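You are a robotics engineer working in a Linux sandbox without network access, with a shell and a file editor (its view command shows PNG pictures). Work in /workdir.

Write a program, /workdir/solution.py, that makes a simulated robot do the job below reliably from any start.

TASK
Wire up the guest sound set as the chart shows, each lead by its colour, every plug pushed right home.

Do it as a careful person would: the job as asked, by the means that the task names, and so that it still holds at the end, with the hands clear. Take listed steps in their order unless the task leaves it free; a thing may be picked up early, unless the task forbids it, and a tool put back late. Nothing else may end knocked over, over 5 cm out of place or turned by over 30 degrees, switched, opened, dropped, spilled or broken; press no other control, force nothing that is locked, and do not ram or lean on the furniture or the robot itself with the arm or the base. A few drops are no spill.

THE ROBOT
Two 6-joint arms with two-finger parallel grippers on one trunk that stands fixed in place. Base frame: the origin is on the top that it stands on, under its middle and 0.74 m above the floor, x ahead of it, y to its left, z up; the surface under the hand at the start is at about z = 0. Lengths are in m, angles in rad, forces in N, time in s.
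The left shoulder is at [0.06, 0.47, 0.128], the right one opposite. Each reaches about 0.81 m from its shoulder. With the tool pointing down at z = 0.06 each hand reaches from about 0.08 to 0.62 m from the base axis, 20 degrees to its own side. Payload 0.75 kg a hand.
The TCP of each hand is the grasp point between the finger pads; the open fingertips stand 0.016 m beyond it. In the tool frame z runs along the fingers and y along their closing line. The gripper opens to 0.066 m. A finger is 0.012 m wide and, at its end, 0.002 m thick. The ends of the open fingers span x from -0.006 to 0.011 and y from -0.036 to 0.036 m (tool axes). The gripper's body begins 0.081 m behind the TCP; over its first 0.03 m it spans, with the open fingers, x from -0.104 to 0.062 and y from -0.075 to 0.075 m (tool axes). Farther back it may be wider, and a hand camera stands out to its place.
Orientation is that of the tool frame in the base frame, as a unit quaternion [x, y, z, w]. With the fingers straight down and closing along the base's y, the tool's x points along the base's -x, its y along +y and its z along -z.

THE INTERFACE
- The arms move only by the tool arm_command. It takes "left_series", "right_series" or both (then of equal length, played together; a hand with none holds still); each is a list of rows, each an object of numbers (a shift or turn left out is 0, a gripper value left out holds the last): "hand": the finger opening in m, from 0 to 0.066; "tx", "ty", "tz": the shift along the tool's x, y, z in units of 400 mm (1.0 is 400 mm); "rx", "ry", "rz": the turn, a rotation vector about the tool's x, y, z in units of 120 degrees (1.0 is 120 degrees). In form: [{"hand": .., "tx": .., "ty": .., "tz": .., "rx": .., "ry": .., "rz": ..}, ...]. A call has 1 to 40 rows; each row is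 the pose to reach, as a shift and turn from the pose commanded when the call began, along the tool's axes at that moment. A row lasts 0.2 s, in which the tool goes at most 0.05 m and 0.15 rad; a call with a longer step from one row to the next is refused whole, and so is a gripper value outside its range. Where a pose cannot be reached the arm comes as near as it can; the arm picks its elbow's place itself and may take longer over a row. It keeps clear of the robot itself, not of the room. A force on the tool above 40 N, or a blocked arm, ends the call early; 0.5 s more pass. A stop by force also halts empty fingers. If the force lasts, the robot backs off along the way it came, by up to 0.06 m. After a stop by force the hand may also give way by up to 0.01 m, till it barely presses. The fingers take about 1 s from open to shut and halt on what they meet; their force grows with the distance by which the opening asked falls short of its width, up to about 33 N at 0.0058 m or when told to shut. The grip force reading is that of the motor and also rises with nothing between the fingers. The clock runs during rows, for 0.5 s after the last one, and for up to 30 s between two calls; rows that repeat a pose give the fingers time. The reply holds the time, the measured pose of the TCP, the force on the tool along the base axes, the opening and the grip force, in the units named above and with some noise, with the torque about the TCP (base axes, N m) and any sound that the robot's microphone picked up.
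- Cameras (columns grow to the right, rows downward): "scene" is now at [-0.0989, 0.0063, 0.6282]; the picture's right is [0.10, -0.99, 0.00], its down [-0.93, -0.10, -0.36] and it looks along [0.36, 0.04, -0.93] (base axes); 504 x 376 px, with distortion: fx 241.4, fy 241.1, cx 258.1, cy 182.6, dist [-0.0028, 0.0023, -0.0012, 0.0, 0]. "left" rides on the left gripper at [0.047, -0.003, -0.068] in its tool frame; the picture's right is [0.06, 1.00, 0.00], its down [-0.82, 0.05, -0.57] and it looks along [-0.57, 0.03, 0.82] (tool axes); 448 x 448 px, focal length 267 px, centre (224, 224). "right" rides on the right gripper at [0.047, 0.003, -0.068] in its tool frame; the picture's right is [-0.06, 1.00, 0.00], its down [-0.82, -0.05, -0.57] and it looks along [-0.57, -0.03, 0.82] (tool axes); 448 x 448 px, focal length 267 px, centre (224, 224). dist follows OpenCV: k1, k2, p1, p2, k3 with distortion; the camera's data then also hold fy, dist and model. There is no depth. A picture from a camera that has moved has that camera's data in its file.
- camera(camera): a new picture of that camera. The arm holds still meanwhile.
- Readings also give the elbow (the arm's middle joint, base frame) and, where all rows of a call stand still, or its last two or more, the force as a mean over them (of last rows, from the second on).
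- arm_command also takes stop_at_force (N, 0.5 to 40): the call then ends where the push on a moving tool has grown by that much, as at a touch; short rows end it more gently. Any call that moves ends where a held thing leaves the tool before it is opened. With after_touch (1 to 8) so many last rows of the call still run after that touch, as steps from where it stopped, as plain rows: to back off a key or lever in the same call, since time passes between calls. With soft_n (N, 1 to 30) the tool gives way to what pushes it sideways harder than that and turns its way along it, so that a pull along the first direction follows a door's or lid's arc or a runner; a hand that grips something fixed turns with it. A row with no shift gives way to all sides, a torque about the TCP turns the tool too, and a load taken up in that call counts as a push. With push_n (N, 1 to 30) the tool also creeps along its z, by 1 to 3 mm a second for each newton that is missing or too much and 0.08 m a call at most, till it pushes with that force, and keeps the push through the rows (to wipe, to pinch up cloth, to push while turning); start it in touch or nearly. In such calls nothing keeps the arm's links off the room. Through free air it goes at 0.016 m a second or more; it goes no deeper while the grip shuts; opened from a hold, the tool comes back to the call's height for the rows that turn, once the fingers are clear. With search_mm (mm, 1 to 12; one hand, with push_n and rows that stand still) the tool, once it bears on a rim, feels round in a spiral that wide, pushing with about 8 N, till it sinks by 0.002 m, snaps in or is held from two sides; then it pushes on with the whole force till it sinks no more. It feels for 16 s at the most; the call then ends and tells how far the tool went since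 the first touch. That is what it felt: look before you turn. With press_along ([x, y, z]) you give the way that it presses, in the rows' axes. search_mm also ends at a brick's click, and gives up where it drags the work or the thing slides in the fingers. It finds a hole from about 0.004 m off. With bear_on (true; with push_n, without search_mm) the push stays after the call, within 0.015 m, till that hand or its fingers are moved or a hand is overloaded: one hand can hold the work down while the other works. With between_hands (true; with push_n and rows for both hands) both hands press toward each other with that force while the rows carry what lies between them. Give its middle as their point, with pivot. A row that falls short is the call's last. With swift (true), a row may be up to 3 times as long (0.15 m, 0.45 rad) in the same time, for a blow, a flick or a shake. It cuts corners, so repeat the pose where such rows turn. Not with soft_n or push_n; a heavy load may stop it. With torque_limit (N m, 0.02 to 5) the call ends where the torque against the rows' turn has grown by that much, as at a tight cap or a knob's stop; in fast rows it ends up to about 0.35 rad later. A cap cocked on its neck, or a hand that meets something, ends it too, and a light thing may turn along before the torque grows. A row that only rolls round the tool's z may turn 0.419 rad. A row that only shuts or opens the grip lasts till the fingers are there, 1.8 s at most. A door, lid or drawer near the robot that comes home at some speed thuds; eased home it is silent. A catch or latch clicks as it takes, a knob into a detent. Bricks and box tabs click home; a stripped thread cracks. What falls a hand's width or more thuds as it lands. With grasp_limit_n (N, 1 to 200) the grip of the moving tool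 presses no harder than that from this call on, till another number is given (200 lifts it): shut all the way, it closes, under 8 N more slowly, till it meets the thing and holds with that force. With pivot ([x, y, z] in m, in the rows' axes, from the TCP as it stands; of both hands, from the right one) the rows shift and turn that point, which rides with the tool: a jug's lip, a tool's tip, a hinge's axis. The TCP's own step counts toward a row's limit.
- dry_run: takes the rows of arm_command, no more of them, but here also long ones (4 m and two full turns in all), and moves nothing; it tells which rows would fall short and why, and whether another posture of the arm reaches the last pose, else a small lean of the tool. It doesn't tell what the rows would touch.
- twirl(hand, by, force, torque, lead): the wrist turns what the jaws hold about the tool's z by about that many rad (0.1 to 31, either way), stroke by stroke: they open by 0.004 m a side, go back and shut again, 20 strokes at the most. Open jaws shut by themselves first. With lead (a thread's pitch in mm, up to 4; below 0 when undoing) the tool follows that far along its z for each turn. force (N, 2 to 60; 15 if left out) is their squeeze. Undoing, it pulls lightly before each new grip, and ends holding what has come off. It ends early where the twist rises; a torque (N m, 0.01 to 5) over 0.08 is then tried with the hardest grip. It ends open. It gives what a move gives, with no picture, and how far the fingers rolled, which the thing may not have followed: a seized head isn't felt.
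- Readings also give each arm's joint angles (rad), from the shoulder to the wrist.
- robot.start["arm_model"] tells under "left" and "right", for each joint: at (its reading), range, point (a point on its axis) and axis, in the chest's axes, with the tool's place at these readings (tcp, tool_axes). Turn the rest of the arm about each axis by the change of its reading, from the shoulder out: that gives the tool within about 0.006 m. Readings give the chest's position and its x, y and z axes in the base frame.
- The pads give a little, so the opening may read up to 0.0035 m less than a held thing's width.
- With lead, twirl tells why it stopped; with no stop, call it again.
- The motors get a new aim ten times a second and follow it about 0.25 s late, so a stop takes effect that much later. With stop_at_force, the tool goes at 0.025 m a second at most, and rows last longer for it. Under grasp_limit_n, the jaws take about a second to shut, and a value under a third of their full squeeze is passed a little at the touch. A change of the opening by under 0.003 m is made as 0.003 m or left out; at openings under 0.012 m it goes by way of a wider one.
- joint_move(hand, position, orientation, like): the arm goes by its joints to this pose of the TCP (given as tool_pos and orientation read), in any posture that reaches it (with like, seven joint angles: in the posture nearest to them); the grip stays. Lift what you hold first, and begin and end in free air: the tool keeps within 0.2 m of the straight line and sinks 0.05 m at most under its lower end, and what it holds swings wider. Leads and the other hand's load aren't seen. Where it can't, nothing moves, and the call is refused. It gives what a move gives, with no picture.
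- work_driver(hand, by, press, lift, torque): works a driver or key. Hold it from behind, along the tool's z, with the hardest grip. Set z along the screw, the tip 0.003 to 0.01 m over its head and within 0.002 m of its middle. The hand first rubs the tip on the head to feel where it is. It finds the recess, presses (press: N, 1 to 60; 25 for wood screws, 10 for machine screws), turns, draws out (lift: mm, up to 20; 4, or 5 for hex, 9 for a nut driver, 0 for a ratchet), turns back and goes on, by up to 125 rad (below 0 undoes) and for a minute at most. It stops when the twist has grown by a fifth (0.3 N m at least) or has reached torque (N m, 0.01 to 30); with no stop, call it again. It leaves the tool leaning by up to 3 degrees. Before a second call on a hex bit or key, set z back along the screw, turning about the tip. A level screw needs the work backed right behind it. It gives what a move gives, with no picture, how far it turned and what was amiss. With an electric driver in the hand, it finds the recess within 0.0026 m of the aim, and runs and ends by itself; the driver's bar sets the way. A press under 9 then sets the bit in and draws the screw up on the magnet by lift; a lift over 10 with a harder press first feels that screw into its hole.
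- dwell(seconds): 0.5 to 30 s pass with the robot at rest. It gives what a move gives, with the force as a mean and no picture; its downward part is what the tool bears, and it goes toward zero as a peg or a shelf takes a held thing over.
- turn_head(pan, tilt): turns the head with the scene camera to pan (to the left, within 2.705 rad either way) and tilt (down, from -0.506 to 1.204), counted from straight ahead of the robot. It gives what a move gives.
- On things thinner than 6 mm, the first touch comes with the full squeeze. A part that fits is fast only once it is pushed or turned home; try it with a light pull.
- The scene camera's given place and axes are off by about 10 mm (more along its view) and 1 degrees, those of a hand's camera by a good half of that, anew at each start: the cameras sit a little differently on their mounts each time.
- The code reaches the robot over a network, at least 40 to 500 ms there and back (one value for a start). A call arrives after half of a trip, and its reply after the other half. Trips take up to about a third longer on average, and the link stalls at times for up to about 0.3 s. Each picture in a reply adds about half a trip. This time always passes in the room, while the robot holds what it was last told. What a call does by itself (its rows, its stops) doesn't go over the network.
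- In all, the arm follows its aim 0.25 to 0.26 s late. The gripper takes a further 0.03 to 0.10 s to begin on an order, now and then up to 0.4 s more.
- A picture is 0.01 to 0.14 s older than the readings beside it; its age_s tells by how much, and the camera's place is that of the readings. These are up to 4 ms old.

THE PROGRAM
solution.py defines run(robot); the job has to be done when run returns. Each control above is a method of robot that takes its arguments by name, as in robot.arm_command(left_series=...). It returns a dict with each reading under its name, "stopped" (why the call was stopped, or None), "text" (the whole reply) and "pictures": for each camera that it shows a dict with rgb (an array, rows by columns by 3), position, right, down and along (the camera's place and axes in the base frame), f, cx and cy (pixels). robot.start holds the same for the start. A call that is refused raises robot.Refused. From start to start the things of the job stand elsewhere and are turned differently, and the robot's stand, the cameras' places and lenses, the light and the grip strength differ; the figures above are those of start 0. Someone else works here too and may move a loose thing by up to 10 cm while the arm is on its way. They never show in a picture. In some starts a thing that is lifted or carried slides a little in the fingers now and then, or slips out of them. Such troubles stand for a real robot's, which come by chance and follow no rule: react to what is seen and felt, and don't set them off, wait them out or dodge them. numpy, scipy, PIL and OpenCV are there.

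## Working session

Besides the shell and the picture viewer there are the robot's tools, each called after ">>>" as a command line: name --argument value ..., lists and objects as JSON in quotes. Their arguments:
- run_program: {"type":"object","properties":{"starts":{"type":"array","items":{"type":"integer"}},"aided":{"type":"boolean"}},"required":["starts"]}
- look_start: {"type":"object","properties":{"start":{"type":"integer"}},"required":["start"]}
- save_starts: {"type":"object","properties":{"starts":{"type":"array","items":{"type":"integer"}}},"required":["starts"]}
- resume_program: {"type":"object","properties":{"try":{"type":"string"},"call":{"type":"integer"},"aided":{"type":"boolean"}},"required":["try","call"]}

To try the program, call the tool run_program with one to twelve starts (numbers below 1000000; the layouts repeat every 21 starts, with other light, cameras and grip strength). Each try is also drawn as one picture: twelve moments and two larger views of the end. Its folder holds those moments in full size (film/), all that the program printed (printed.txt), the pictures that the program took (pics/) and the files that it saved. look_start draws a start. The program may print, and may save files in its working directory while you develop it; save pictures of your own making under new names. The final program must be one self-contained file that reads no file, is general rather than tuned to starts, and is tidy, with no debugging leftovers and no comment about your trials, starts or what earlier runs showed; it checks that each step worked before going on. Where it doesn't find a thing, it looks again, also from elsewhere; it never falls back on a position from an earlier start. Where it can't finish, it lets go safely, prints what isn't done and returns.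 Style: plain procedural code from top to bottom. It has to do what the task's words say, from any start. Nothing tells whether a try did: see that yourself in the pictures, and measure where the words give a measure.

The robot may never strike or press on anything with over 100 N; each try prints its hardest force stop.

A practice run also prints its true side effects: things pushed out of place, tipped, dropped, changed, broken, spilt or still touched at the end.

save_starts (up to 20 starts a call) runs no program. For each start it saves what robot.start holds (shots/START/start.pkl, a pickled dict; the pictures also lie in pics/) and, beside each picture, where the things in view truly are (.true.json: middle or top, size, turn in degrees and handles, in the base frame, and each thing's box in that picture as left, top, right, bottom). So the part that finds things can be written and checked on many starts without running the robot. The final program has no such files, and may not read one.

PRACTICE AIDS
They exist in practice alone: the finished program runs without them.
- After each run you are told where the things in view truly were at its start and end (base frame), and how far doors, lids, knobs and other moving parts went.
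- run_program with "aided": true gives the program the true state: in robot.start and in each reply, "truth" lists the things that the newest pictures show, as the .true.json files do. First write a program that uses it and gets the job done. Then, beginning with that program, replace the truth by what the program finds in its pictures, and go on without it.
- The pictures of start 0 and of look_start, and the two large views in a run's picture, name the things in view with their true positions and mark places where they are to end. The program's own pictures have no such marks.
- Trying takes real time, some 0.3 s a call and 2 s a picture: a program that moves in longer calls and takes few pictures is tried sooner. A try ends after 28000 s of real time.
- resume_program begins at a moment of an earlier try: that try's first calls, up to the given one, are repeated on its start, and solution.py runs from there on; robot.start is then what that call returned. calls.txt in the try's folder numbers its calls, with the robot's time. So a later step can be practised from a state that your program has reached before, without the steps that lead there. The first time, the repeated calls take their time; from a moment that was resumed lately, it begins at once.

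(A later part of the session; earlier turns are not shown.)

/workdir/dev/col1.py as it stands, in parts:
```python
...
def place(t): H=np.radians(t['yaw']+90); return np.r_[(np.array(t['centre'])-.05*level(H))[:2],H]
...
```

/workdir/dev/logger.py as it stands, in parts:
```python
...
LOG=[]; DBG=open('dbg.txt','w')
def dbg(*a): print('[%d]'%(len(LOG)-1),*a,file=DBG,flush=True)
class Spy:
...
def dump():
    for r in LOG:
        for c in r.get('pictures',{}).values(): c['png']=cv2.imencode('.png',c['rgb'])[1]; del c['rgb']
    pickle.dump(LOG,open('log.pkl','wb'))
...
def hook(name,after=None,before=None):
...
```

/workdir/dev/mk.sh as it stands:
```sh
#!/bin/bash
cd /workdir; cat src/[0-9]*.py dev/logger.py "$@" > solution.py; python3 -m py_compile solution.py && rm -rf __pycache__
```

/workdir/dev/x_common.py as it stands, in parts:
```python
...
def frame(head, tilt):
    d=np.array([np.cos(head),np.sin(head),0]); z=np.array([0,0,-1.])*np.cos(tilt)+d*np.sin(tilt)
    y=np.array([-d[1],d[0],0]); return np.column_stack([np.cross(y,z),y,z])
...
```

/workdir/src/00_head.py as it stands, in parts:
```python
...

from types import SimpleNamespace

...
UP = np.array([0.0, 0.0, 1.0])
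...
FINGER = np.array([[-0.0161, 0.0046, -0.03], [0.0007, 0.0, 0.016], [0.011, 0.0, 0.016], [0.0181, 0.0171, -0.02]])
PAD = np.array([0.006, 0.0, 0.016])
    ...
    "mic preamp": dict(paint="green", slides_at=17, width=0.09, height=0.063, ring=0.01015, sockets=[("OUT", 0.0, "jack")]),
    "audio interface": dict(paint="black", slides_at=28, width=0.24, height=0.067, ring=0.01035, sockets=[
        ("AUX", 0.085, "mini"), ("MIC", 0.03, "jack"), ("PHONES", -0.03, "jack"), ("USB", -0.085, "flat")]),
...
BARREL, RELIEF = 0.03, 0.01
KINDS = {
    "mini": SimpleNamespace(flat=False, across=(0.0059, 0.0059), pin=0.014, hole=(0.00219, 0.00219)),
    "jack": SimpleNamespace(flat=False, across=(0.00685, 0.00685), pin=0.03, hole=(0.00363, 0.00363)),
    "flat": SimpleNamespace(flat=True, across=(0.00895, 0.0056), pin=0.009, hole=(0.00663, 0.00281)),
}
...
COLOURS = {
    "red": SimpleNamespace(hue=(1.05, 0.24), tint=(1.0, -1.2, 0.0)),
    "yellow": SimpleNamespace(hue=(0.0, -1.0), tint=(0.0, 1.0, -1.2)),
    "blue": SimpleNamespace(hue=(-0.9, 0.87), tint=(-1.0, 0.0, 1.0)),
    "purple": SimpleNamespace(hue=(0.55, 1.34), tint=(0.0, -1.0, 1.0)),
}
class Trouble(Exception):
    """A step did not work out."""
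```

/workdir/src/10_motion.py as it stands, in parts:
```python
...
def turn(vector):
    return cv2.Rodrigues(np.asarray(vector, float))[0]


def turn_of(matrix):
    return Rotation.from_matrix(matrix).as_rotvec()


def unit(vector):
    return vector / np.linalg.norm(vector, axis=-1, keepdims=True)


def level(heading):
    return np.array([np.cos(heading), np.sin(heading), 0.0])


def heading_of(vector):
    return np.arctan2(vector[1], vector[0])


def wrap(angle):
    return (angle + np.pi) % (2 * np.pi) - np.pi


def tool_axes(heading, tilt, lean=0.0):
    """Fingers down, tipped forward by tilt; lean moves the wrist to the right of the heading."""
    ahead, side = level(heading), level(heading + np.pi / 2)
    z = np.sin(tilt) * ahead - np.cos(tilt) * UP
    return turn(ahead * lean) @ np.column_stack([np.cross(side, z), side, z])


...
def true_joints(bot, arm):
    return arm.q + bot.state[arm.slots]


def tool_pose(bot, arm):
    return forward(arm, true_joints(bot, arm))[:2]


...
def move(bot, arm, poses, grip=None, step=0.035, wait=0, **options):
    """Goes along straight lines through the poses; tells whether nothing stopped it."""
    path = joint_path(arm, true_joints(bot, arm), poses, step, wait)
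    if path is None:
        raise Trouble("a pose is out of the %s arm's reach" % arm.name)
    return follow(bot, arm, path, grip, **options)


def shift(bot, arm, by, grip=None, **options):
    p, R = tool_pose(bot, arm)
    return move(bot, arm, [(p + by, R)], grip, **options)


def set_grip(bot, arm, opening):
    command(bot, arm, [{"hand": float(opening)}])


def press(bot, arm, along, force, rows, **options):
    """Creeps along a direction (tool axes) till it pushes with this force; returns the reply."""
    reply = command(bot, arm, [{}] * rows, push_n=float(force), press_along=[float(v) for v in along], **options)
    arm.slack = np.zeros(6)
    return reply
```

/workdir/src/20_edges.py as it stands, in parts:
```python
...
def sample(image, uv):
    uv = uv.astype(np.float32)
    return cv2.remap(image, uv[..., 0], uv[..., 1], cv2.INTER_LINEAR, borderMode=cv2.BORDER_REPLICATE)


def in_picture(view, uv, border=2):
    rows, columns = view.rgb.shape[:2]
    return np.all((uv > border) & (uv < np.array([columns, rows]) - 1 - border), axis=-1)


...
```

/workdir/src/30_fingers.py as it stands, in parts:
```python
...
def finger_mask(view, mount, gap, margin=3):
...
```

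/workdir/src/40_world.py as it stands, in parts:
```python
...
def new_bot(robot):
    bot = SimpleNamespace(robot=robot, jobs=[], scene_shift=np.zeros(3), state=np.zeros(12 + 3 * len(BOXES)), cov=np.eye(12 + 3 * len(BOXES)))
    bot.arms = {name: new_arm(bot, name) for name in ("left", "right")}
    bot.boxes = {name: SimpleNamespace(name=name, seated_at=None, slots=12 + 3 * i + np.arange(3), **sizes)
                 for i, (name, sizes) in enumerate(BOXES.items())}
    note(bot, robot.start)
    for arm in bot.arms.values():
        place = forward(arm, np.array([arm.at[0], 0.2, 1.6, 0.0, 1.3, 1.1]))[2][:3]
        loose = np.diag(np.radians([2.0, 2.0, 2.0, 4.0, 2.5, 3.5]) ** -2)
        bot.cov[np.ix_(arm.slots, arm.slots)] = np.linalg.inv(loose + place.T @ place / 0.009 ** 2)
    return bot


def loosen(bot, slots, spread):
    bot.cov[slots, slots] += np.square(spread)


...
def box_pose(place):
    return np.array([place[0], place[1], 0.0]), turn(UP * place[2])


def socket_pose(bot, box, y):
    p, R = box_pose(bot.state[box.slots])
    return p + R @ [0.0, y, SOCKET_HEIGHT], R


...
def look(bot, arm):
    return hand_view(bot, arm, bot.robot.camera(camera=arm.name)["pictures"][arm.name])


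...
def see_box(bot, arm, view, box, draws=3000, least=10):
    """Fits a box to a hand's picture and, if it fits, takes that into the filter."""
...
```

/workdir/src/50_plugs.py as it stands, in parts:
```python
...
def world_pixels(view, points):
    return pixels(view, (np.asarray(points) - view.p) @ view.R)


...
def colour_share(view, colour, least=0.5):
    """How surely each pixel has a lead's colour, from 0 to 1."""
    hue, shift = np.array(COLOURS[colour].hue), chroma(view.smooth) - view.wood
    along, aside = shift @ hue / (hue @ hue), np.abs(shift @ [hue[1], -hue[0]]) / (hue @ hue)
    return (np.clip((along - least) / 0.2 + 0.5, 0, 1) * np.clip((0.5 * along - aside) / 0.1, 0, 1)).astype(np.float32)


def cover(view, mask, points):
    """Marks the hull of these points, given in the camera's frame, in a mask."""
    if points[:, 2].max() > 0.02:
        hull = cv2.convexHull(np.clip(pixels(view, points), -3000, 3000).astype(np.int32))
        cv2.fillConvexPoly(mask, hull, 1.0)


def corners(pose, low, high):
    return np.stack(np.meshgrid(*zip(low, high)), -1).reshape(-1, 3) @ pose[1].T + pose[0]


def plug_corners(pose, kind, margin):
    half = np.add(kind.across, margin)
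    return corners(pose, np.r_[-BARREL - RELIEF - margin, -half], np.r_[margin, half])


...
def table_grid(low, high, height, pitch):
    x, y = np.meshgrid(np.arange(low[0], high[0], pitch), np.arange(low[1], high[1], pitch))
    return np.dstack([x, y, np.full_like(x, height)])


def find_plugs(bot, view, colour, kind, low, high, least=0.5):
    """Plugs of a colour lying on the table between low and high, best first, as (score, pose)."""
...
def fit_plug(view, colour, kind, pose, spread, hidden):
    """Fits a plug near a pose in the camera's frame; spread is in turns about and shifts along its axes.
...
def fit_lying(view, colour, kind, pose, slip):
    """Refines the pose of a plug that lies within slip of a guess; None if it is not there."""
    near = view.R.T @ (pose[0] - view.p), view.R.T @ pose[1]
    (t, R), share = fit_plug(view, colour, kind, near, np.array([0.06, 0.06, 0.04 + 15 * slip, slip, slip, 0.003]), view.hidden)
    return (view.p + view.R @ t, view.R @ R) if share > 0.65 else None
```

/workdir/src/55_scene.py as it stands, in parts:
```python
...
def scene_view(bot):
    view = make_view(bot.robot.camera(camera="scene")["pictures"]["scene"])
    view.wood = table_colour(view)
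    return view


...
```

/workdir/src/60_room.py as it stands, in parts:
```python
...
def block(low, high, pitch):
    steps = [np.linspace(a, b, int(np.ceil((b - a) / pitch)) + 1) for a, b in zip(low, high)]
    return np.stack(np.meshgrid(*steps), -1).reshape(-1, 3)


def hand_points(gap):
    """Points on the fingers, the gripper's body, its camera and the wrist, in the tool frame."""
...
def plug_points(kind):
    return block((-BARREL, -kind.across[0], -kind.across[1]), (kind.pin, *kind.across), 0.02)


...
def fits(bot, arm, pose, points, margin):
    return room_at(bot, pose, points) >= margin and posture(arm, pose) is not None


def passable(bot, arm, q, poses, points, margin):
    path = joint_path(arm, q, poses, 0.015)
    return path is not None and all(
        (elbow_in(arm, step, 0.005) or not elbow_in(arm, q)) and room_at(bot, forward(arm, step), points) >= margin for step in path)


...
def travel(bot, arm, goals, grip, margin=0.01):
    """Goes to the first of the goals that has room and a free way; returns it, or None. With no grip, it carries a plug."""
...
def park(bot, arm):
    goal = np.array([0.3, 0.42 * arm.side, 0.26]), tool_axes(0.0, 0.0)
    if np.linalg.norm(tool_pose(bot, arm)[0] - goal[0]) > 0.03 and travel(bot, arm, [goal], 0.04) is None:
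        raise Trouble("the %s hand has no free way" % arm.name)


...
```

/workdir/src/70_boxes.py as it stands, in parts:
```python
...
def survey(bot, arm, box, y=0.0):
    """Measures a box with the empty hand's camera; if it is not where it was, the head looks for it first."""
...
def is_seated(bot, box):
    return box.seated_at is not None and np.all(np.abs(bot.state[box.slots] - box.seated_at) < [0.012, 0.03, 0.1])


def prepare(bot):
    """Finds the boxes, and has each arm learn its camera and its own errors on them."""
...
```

```bash
cd /workdir
cat > src/80_pick.py <<'E'
# ---------------------------------------------------------------- taking a plug

def tool_for(pose, held):
    """The tool's pose that puts a held plug at this pose."""
    R = pose[1] @ held[1].T
    return pose[0] - R @ held[0], R


def held_pose(bot, arm):
    p, R = tool_pose(bot, arm)
    return p + R @ arm.held[0], R @ arm.held[1]


def backed_off(pose, by):
    return pose[0] - by * pose[1][:, 2], pose[1]


def settle(bot, arm, pose, grip=None):
    for _ in range(3):
        if not move(bot, arm, [pose], grip, step=0.015):
            raise Trouble("the %s hand met something" % arm.name)
        if np.linalg.norm(tool_pose(bot, arm)[0] - pose[0]) < 0.0012 or arm.force[2] > 9:
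            return


def seek(bot, arm, job):
    """Looks over the table, from one place after another, for a plug of the lead; takes the one nearest the boxes."""
    front = box_pose(bot.state[bot.boxes["audio interface"].slots])[0]
    for back, aside, heading in ((0.11, 0.22, -90), (0.2, 0.18, 10), (0.2, 0.05, -10), (0.05, 0.1, -130), (0.1, 0.1, 70),
                                 (0.11, -0.02, -90), (0.2, -0.15, -20)):
        poses = [(front + [-back + ahead, (aside - inward) * arm.side, 0.16], tool_axes(np.radians(heading * arm.side), -0.3))
                 for ahead in (0.0, 0.04) for inward in (0.0, 0.04)]
        if travel(bot, arm, poses, 0.066) is None:
            continue
        view = bot.overview = look(bot, arm)
        found = find_plugs(bot, view, job.colour, job.kind, (0.0, view.p[1] - 0.3), (front[0], view.p[1] + 0.3))
        fitted = [fit_lying(view, job.colour, job.kind, pose, 0.003) for score, pose in found if score > 0.9]
        if any(fitted):
            return max(filter(None, fitted), key=lambda pose: (pose[0] - BARREL / 2 * pose[1][:, 0])[0])
    raise Trouble("no loose %s plug is to be seen" % job.colour)


def cords_round(view, job, pose):
    """Places on the table round a lying plug, in its frame, at which a cord or another plug shows."""
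    own = np.zeros(view.rgb.shape[:2], np.float32)
    cover(view, own, (plug_corners(pose, job.kind, 0.001) - view.p) @ view.R)
    share = np.max([colour_share(view, colour) * (1 - own * (colour == job.colour)) for colour in COLOURS], axis=0)
    grid = table_grid((-0.04, -0.025), (0.04, 0.025), 0.003 - job.kind.across[1], 0.001)
    return grid[sample(share, world_pixels(view, pose[0] + grid @ pose[1].T)) > 0.6]


def grasp_pose(pose, kind, grasp):
    """The tool's pose with its fingers astride a lying plug and their lowest corner a little above the table."""
    R = tool_axes(heading_of(pose[1][:, 0]) + grasp.turn, grasp.tilt, grasp.lean)
    drop = 0.005 * abs(R[2, 0]) + (kind.across[0] + grasp.spare / 2 + 0.002) * abs(R[2, 1])
    depth = (kind.across[1] - grasp.floor - drop) / -R[2, 2]
    return pose[0] + grasp.station * pose[1][:, 0] + depth * R[:, 2] - R @ PAD, R


def plan_grasp(bot, arm, kind, pose, cords):
    """The plainest grasp that has room and pinches no cord. One that stays above the cords serves only to move the plug."""
    grasps = []
    for station, spare in product((-0.019, -0.023, -0.015, -0.01, -0.005), (0.014, 0.01, 0.006)):
        pinched = np.sum((np.abs(cords[:, 0] - station) < 0.008) & (np.abs(cords[:, 1]) < kind.across[0] + spare / 2 + 0.003))
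        on_top = np.sum((np.abs(cords[:, 0] - station) < 0.008) & (np.abs(cords[:, 1]) < kind.across[0]))
        for (tilt, floor), lean, back in product(((15, 0.0007), (22, 0.0007), (8, 0.0007), (3, 0.0042), (-12, 0.0007)),
                                                 (0, 6, -6, 12, -12, 18, -18, 25, -25), (0, 1)):
            cost = (abs(station + 0.019) * 150 + (0.014 - spare) * (150 if lean == 0 else -50) + abs(lean) * 0.3 + abs(tilt - 15) * 0.15
                    + 3 * (station > -0.012) + 3 * (floor > 0.002) + 10 * back + min(12, 0.4 * (on_top if floor > 0.002 else pinched)))
            grasps.append((cost, SimpleNamespace(station=station, spare=spare, tilt=np.radians(tilt), lean=np.radians(lean),
                                                 floor=floor, turn=np.pi * back, gap=2 * kind.across[0] + spare)))
    points = {spare: hand_points(2 * kind.across[0] + spare) for spare in (0.014, 0.01, 0.006)}
    for _, grasp in sorted(grasps, key=lambda pair: pair[0]):
        goal = grasp_pose(pose, kind, grasp)
        if all(fits(bot, arm, backed_off(goal, by), points[grasp.spare], 0.003) for by in (0.0, 0.04)):
            return grasp
    raise Trouble("the fingers have no room round the plug")


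def see_held(bot, arm, view):
    """Measures how the plug lies in the fingers, and hides it from the search for the box."""
    kind, (eye, axes) = arm.job.kind, arm.mount
    near, hidden = (axes.T @ (arm.held[0] - eye), axes.T @ arm.held[1]), finger_mask(view, arm.mount, arm.gap, 1)
    for spread in ([0.02, 0.06, 0.03, 0.002, 0.001, 0.002], [0.04, 0.2, 0.06, 0.007, 0.001, 0.004]):
        (t, R), share = fit_plug(view, arm.job.colour, kind, near, np.array(spread), hidden)
        if share > 0.85:
            break
    if share < 0.6 or arm.gap < kind.across[1]:
        raise Trouble("the %s plug is not in the fingers" % arm.job.colour)
    arm.held = eye + axes @ t, axes @ R
    cover(view, view.hidden, plug_corners((t, R), kind, 0.002))
    cover(view, view.hidden, corners((t, R), np.r_[0.0, np.negative(kind.hole)], np.r_[kind.pin + 0.0005, kind.hole]))


def holds_well(arm, slack=0.0):
    """Whether the pads lie squarely on the barrel's rear half, so that the plug can be pushed home."""
    station, _, height = arm.held[1].T @ (PAD - arm.held[0])
    tilt, ahead = np.arcsin(arm.held[1][2, 0]), arm.held[1][0, 0] < 0
    return (ahead and -0.028 - slack < station < -0.0115 + slack and height < -0.0018 + slack
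            and 0.08 - 30 * slack < tilt < 0.5 + 30 * slack and arm.gap < 2 * arm.job.kind.across[0] + 0.001)


def close_on(bot, arm, job, pose):
    """Shuts the fingers on a plug that lies at this pose between them."""
    p, R = tool_pose(bot, arm)
    along = unit(R.T @ pose[1][:, 0] * [1, 0, 1])
    side = np.array([0.0, -np.sign(along[0]), 0.0])
    arm.job, arm.held = job, (R.T @ (pose[0] - p) * [1, 0, 1], np.column_stack([along, side, np.cross(along, side)]))
    set_grip(bot, arm, 0.0)
    if arm.gap < job.kind.across[1]:
        raise Trouble("the fingers missed the %s plug" % job.colour)


def let_go(bot, arm):
    """Opens the fingers a little and draws them up off the plug."""
    set_grip(bot, arm, min(0.066, max(arm.gap, 0.012) + 0.009))
    arm.held = arm.job = None
    p, R = tool_pose(bot, arm)
    move(bot, arm, [backed_off((p, R), 0.022)], step=0.012)


def grab(bot, arm, job, pose):
    """Steers the fingers down round a lying plug, shuts them and lifts it; from under a cord it is first drawn back."""
    cords, grasp = np.zeros((0, 3)), None
    for height, slip in ((0.04, 0.004), (0.012, 0.002)):
        last, grasp = grasp, plan_grasp(bot, arm, job.kind, pose, cords)
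        goal = grasp_pose(pose, job.kind, grasp)
        if last is None or last.turn != grasp.turn:
            if travel(bot, arm, [backed_off(goal, 0.04)], grasp.gap, 0.003) is None:
                raise Trouble("the %s hand has no free way to the %s plug" % (arm.name, job.colour))
        if last is not None:
            move(bot, arm, [backed_off(goal, by) for by in (0.03, height)], grasp.gap)
        view = look(bot, arm)
        pose = fit_lying(view, job.colour, job.kind, pose, slip)
        if pose is None:
            raise Trouble("the %s plug is no longer where it was" % job.colour)
        if last is None:
            cords = cords_round(view, job, pose)
    settle(bot, arm, grasp_pose(pose, job.kind, grasp))
    close_on(bot, arm, job, pose)
    ahead = cords[(cords[:, 0] > grasp.station) & (cords[:, 0] < job.kind.pin) & (np.abs(cords[:, 1]) < job.kind.across[0] + 0.005)]
    p, R = tool_pose(bot, arm)
    ways = [[backed_off((p, R), 0.025)]]
    if min(np.sum(ahead[:, 1] > 0.002), np.sum(ahead[:, 1] < -0.002)) > 8:
        behind = p + 0.002 * UP - (job.kind.pin + 0.012 - ahead[:, 0].min()) * level(heading_of(pose[1][:, 0])), R
        ways.insert(0, [(p + 0.002 * UP, R), behind, backed_off(behind, 0.025)])
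    move(bot, arm, next((way for way in ways if passable(bot, arm, true_joints(bot, arm), way, hand_points(arm.gap), 0.0)), ways[-1]), step=0.012)
    see_held(bot, arm, look(bot, arm))


def clear_spots(bot, arm, kind, near):
    """Poses for a plug on the bare table, well off the boxes; the barest and nearest first."""
    view = bot.overview
    taken = np.maximum(np.max([colour_share(view, colour) for colour in COLOURS], axis=0), 0.05 * view.hidden)
    front = min(bot.state[box.slots][0] for box in bot.boxes.values())
    centres = table_grid((0.12, near[0][1] - 0.15), (front - 0.06, near[0][1] + 0.15), 0.003, 0.015).reshape(-1, 3)
    zone, spots = block((-0.045, -0.022, 0.0), (kind.pin, 0.022, 0.0), 0.003), []
    for heading in np.radians([0, -45, -90]) * arm.side:
        uv = world_pixels(view, centres[:, None] + zone @ turn(UP * heading).T)
        cost = (30 * np.where(in_picture(view, uv), sample(taken, uv), 0.05).mean(1) + 8 * np.linalg.norm(centres - near[0], axis=1)
                + 0.4 * abs(wrap(heading - heading_of(near[1][:, 0]))))
        spots += [(price, centre, heading) for price, centre in zip(cost, centres)]
    return [(centre * [1, 1, 0] + kind.across[1] * UP, turn(UP * heading)) for _, centre, heading in sorted(spots, key=lambda spot: spot[0])[:150]]


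def put_down(bot, arm):
    """Lays the held plug on a bare part of the table and lets go; returns its pose there."""
    kind = arm.job.kind
    goals = (tool_for((p + 0.012 * UP, R), arm.held) for p, R in clear_spots(bot, arm, kind, held_pose(bot, arm)))
    travel(bot, arm, (goal for goal in goals if fits(bot, arm, goal, hand_points(0.035), 0.012)), None, 0.004)
    p, R = tool_pose(bot, arm)
    lowest = min(((plug_points(kind) @ arm.held[1].T + arm.held[0]) @ R.T)[:, 2].min(), (FINGER @ R.T)[:, 2].min())
    shift(bot, arm, UP * (0.001 - lowest - p[2]), step=0.01, stop_at_force=12.0)
    p, R = held_pose(bot, arm)
    let_go(bot, arm)
    return p * [1, 1, 0] + kind.across[1] * UP, turn(UP * heading_of(R[:, 0]))


def take(bot, arm, job):
    """Ends with a plug of the job's lead held well; one that cannot be taken so is first moved to a better place."""
    pose = seek(bot, arm, job)
    for _ in range(3):
        grab(bot, arm, job, pose)
        if holds_well(arm):
            return
        pose = put_down(bot, arm)
    raise Trouble("the %s plug does not lie well in the fingers" % job.colour)


E
cat > src/85_insert.py <<'E'
# ---------------------------------------------------------------- plugging in

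def aim(bot, arm, job, short, roll):
    """The tool's pose that puts the held plug's tip this far short of its socket, rolled about its own axis."""
    p, R = socket_pose(bot, job.box, job.y)
    return tool_for((p - (job.kind.pin + short) * R[:, 0], R @ turn([roll, 0.0, 0.0])), arm.held)


def tip_of(bot, arm, job):
    """Where the held plug's tip is in its socket's frame."""
    (p, R), (socket, axes) = held_pose(bot, arm), socket_pose(bot, job.box, job.y)
    return axes.T @ (p + job.kind.pin * R[:, 0] - socket)


def watch(bot, arm, job):
    """Measures plug and socket in one picture."""
    view = look(bot, arm)
    see_held(bot, arm, view)
    if not see_box(bot, arm, view, job.box):
        loosen(bot, job.box.slots, [0.01, 0.01, 0.05])
        if not see_box(bot, arm, view, job.box, 30000):
            raise Trouble("the %s is not where it was" % job.box.name)


def bring(bot, arm, job):
    """Carries the plug to its socket and steers its tip onto the mouth; returns the roll that it has there."""
    points = hand_points(arm.gap + 0.009)
    for roll in np.radians((0,) if job.kind.flat else (0, 8, -8, 16, -16, 24, -24)):
        if fits(bot, arm, aim(bot, arm, job, -job.kind.pin, roll), points, 0.002):
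            if travel(bot, arm, [aim(bot, arm, job, 0.025, roll)], None, 0.004) is not None:
                break
    else:
        raise Trouble("the %s plug has no free way to the %s" % (job.colour, job.box.name))
    watch(bot, arm, job)
    if not is_seated(bot, job.box):
        raise Trouble("the %s has been moved" % job.box.name)
    for k, short in enumerate((0.011, 0.006, 0.004, 0.003, 0.0025, 0.002, 0.0015, 0.004, 0.003, 0.002)):
        if not holds_well(arm, 0.0012):
            raise Trouble("the %s plug has slid in the fingers" % job.colour)
        goal, R = aim(bot, arm, job, short, roll), tool_pose(bot, arm)[1]
        if np.linalg.norm(turn_of(goal[1] @ R.T)) < 0.017:
            tip = arm.held[0] + job.kind.pin * arm.held[1][:, 0]
            goal = goal[0] + (goal[1] - R) @ tip, R
        move(bot, arm, [goal])
        watch(bot, arm, job)
        if k > 0 and np.hypot(*tip_of(bot, arm, job)[1:]) < 0.0004 + 0.00005 * k:
            return roll
    raise Trouble("the %s plug does not come onto its socket" % job.colour)


def push_home(bot, arm, job):
    """Pushes along the plug, ever harder, giving way to the socket; tells whether it was heard to snap home."""
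    force, depth = 14, tip_of(bot, arm, job)[0]
    for _ in range(10):
        reply = press(bot, arm, arm.held[1][:, 0], force, 8, soft_n=1.0)
        if "snap" in str(reply.get("heard")):
            return True
        last, depth = depth, tip_of(bot, arm, job)[0]
        if depth > job.kind.pin + 0.004 or (force >= 28 and depth < last + 0.0005):
            return False
        if depth < last + 0.003:
            force = min(28, force + 5)
    return False


def insert(bot, arm, job):
    bring(bot, arm, job)
    axis = socket_pose(bot, job.box, job.y)[1][:, 0]
    shift(bot, arm, (0.004 - tip_of(bot, arm, job)[0]) * axis, step=0.002)
    watch(bot, arm, job)
    job.inside = True
    job.snapped = push_home(bot, arm, job)
    look(bot, arm)
    let_go(bot, arm)


def inspect(bot, arm, job):
    """Looks at a socket and notes whether its plug is in it, and how far that still stands out."""
    view = survey(bot, arm, job.box, job.y)
    p, R = socket_pose(bot, job.box, job.y)
    guess = p - 0.003 * R[:, 0], R
    near = view.R.T @ (guess[0] - view.p), view.R.T @ guess[1]
    (t, _), share = fit_plug(view, job.colour, job.kind, near, np.array([0.02, 0.02, 0.02, 0.3 * job.kind.pin, 0.0005, 0.0003]), view.hidden)
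    job.inside, job.out = share > 0.6, (p - view.p - view.R @ t) @ R[:, 0]


E
sed -i 's/^from types import SimpleNamespace/from itertools import product\nfrom types import SimpleNamespace/' src/00_head.py
sed -i 's/jobs=\[\], scene_shift/jobs=[], overview=None, scene_shift/' src/40_world.py
cat >> dev/logger.py <<'E'
def _tr(bot,name):
    return [(np.array(t['centre'])*1000,t.get('yaw'),t.get('tilt')) for t in (bot.robot.truth or []) if t['name']==name]
def _held(arm):
    c=arm.held[1].T@(PAD-arm.held[0]); return 'st %.1f dep %.1f tilt %.1f yaw %.1f roll %.1f gap %.1f'%(c[0]*1e3,-c[2]*1e3,np.degrees(np.arcsin(arm.held[1][2,0])),np.degrees(arm.held[1][1,0]),np.degrees(arm.held[1][1,2]),arm.gap*1e3)
def _pose(p): return 'None' if p is None else '%s h%.0f p%.0f'%(p[0]*1000,np.degrees(heading_of(p[1][:,0])),np.degrees(p[1][2,0]))
hook('find_plugs',lambda r,*a,**k:dbg(' find',[('%.2f'%s,_pose(p)) for s,p in r]))
hook('seek',lambda r,bot,arm,job:dbg('SEEK',job.colour,job.box.name,_pose(r)))
hook('fit_lying',lambda r,view,*a:dbg('  lying',_pose(r),view.plug_report[:2]))
hook('plan_grasp',lambda r,bot,arm,kind,pose,cords:dbg('  grasp st %.0f spare %.0f tilt %.0f lean %.0f floor %.1f turn %.0f cords %d'%(r.station*1e3,r.spare*1e3,np.degrees(r.tilt),np.degrees(r.lean),r.floor*1e3,r.turn,len(cords))))
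hook('settle',lambda r,bot,arm,pose,*a:dbg('  settled',(tool_pose(bot,arm)[0]-pose[0])*1000,arm.force))
hook('close_on',lambda r,bot,arm,*a:dbg('  closed',_held(arm)))
hook('grab',lambda r,bot,arm,*a:dbg('  HELD',_held(arm),holds_well(arm)))
hook('put_down',lambda r,*a:dbg('PUT DOWN',_pose(r)))
def _watch(r,bot,arm,job):
    v=[x for x in LOG if x.get('view')][-1]['view']
    dbg('  watch tip',tip_of(bot,arm,job)*1000,np.degrees(turn_of(socket_pose(bot,job.box,job.y)[1].T@held_pose(bot,arm)[1])),_held(arm),v['plug_report'][:2],v['report'][:3],'F',arm.force)
hook('watch',_watch)
hook('press',lambda r,bot,arm,*a,**k: arm.held is not None and dbg('     tip',tip_of(bot,arm,arm.job)*1000,np.degrees(turn_of(socket_pose(bot,arm.job.box,arm.job.y)[1].T@held_pose(bot,arm)[1]))))
def _insp(r,bot,arm,job):
    s=socket_pose(bot,job.box,job.y)[0]*1000; T=[t for t in _tr(bot,job.colour+' plug') if np.linalg.norm(t[0]-s)<50]
    dbg('INSPECT',job.colour,job.box.name,job.inside,'out %.1f'%(job.out*1e3),[x for x in LOG if x.get('view')][-1]['view']['plug_report'][:2],T,_tr(bot,job.box.name))
hook('inspect',_insp)
for n in ('take','bring','insert','see_held'): hook(n)
E
cat > dev/x8.py <<'E'
def run(robot):
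    robot=Spy(robot)
    try:
        bot=new_bot(robot); prepare(bot)
        for colour,ends in (('red',(('mic preamp',0),('audio interface',1))),('yellow',(('jingle player',0),('audio interface',0))),('blue',(('headphone amp',0),('audio interface',2))),('purple',(('field recorder',0),('audio interface',3)))):
            for bn,k in ends:
                b=bot.boxes[bn]; bot.jobs.append(SimpleNamespace(colour=colour,box=b,y=b.sockets[k][1],kind=KINDS[b.sockets[k][2]],inside=False,arm=bot.arms['left' if colour in('red','yellow') else 'right']))
        for job in bot.jobs:
            arm=job.arm
            for o in bot.arms.values():
                if o is not arm: park(bot,o)
            try:
                survey(bot,arm,job.box,job.y); take(bot,arm,job); insert(bot,arm,job); inspect(bot,arm,job)
            except Trouble as e:
                dbg('FAILED',e)
                if arm.held is not None: put_down(bot,arm)
        for o in bot.arms.values(): park(bot,o)
        scene_view(bot)
    finally: dump()
E
dev/mk.sh dev/x8.py
```

```text
(no output)
```

>>> run_program --starts '[12]' --aided true

```text
start 12: the program ran to its end; ended at 579 s after 326 calls; force stops 1, the hardest at 40 N; side effects: none; picture: runs/015_start12/film.png
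truly, at the start (base frame, m): yellow lead middle [0.129, 0.25, 0.003]; yellow plug middle [0.134, 0.106, 0.006], turned -170.0 degrees; yellow plug middle [0.175, 0.113, 0.006], turned -170.0 degrees; red lead middle [0.231, 0.188, 0.003]; red plug middle [0.248, 0.038, 0.007], turned -166.0 degrees; red plug middle [0.288, 0.048, 0.007], turned -165.0 degrees; blue lead middle [0.217, -0.299, 0.003]; blue plug middle [0.23, -0.148, 0.007], turned -13.0 degrees; blue plug middle [0.272, -0.157, 0.007], turned -13.0 degrees; purple lead middle [0.107, -0.198, 0.003]; purple plug middle [0.096, -0.057, 0.006], turned -4.0 degrees; purple plug middle [0.138, -0.061, 0.006], turned -4.0 degrees; mic preamp middle [0.322, 0.21, 0.037], turned -88.0 degrees; headphone amp middle [0.359, -0.178, 0.037], turned -99.0 degrees; audio interface middle [0.379, 0.014, 0.039], turned -90.0 degrees; field recorder middle [0.346, -0.313, 0.031], turned -108.0 degrees
truly, at the end (base frame, m): yellow lead middle [0.152, 0.231, 0.008]; yellow plug middle [0.248, 0.126, 0.006], turned -90.0 degrees; yellow plug middle [0.311, 0.335, 0.029], turned -89.0 degrees; red lead middle [0.186, 0.182, 0.01]; red plug middle [0.305, 0.046, 0.028], turned -93.0 degrees; red plug middle [0.315, 0.212, 0.03], turned -91.0 degrees; blue lead middle [0.168, -0.117, 0.014]; blue plug middle [0.29, 0.016, 0.007], turned -53.0 degrees; blue plug middle [0.312, -0.18, 0.03], turned -89.0 degrees; purple lead middle [0.172, -0.167, 0.008]; purple plug middle [0.095, -0.053, 0.006], turned -8.0 degrees; purple plug middle [0.315, -0.072, 0.03], turned -88.0 degrees; jingle player middle [0.38, 0.335, 0.032], turned -90.0 degrees; field recorder middle [0.381, -0.322, 0.031], turned -90.0 degrees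; mic preamp middle [0.379, 0.211, 0.037], turned -91.0 degrees; headphone amp middle [0.378, -0.179, 0.037], turned -89.0 degrees
```

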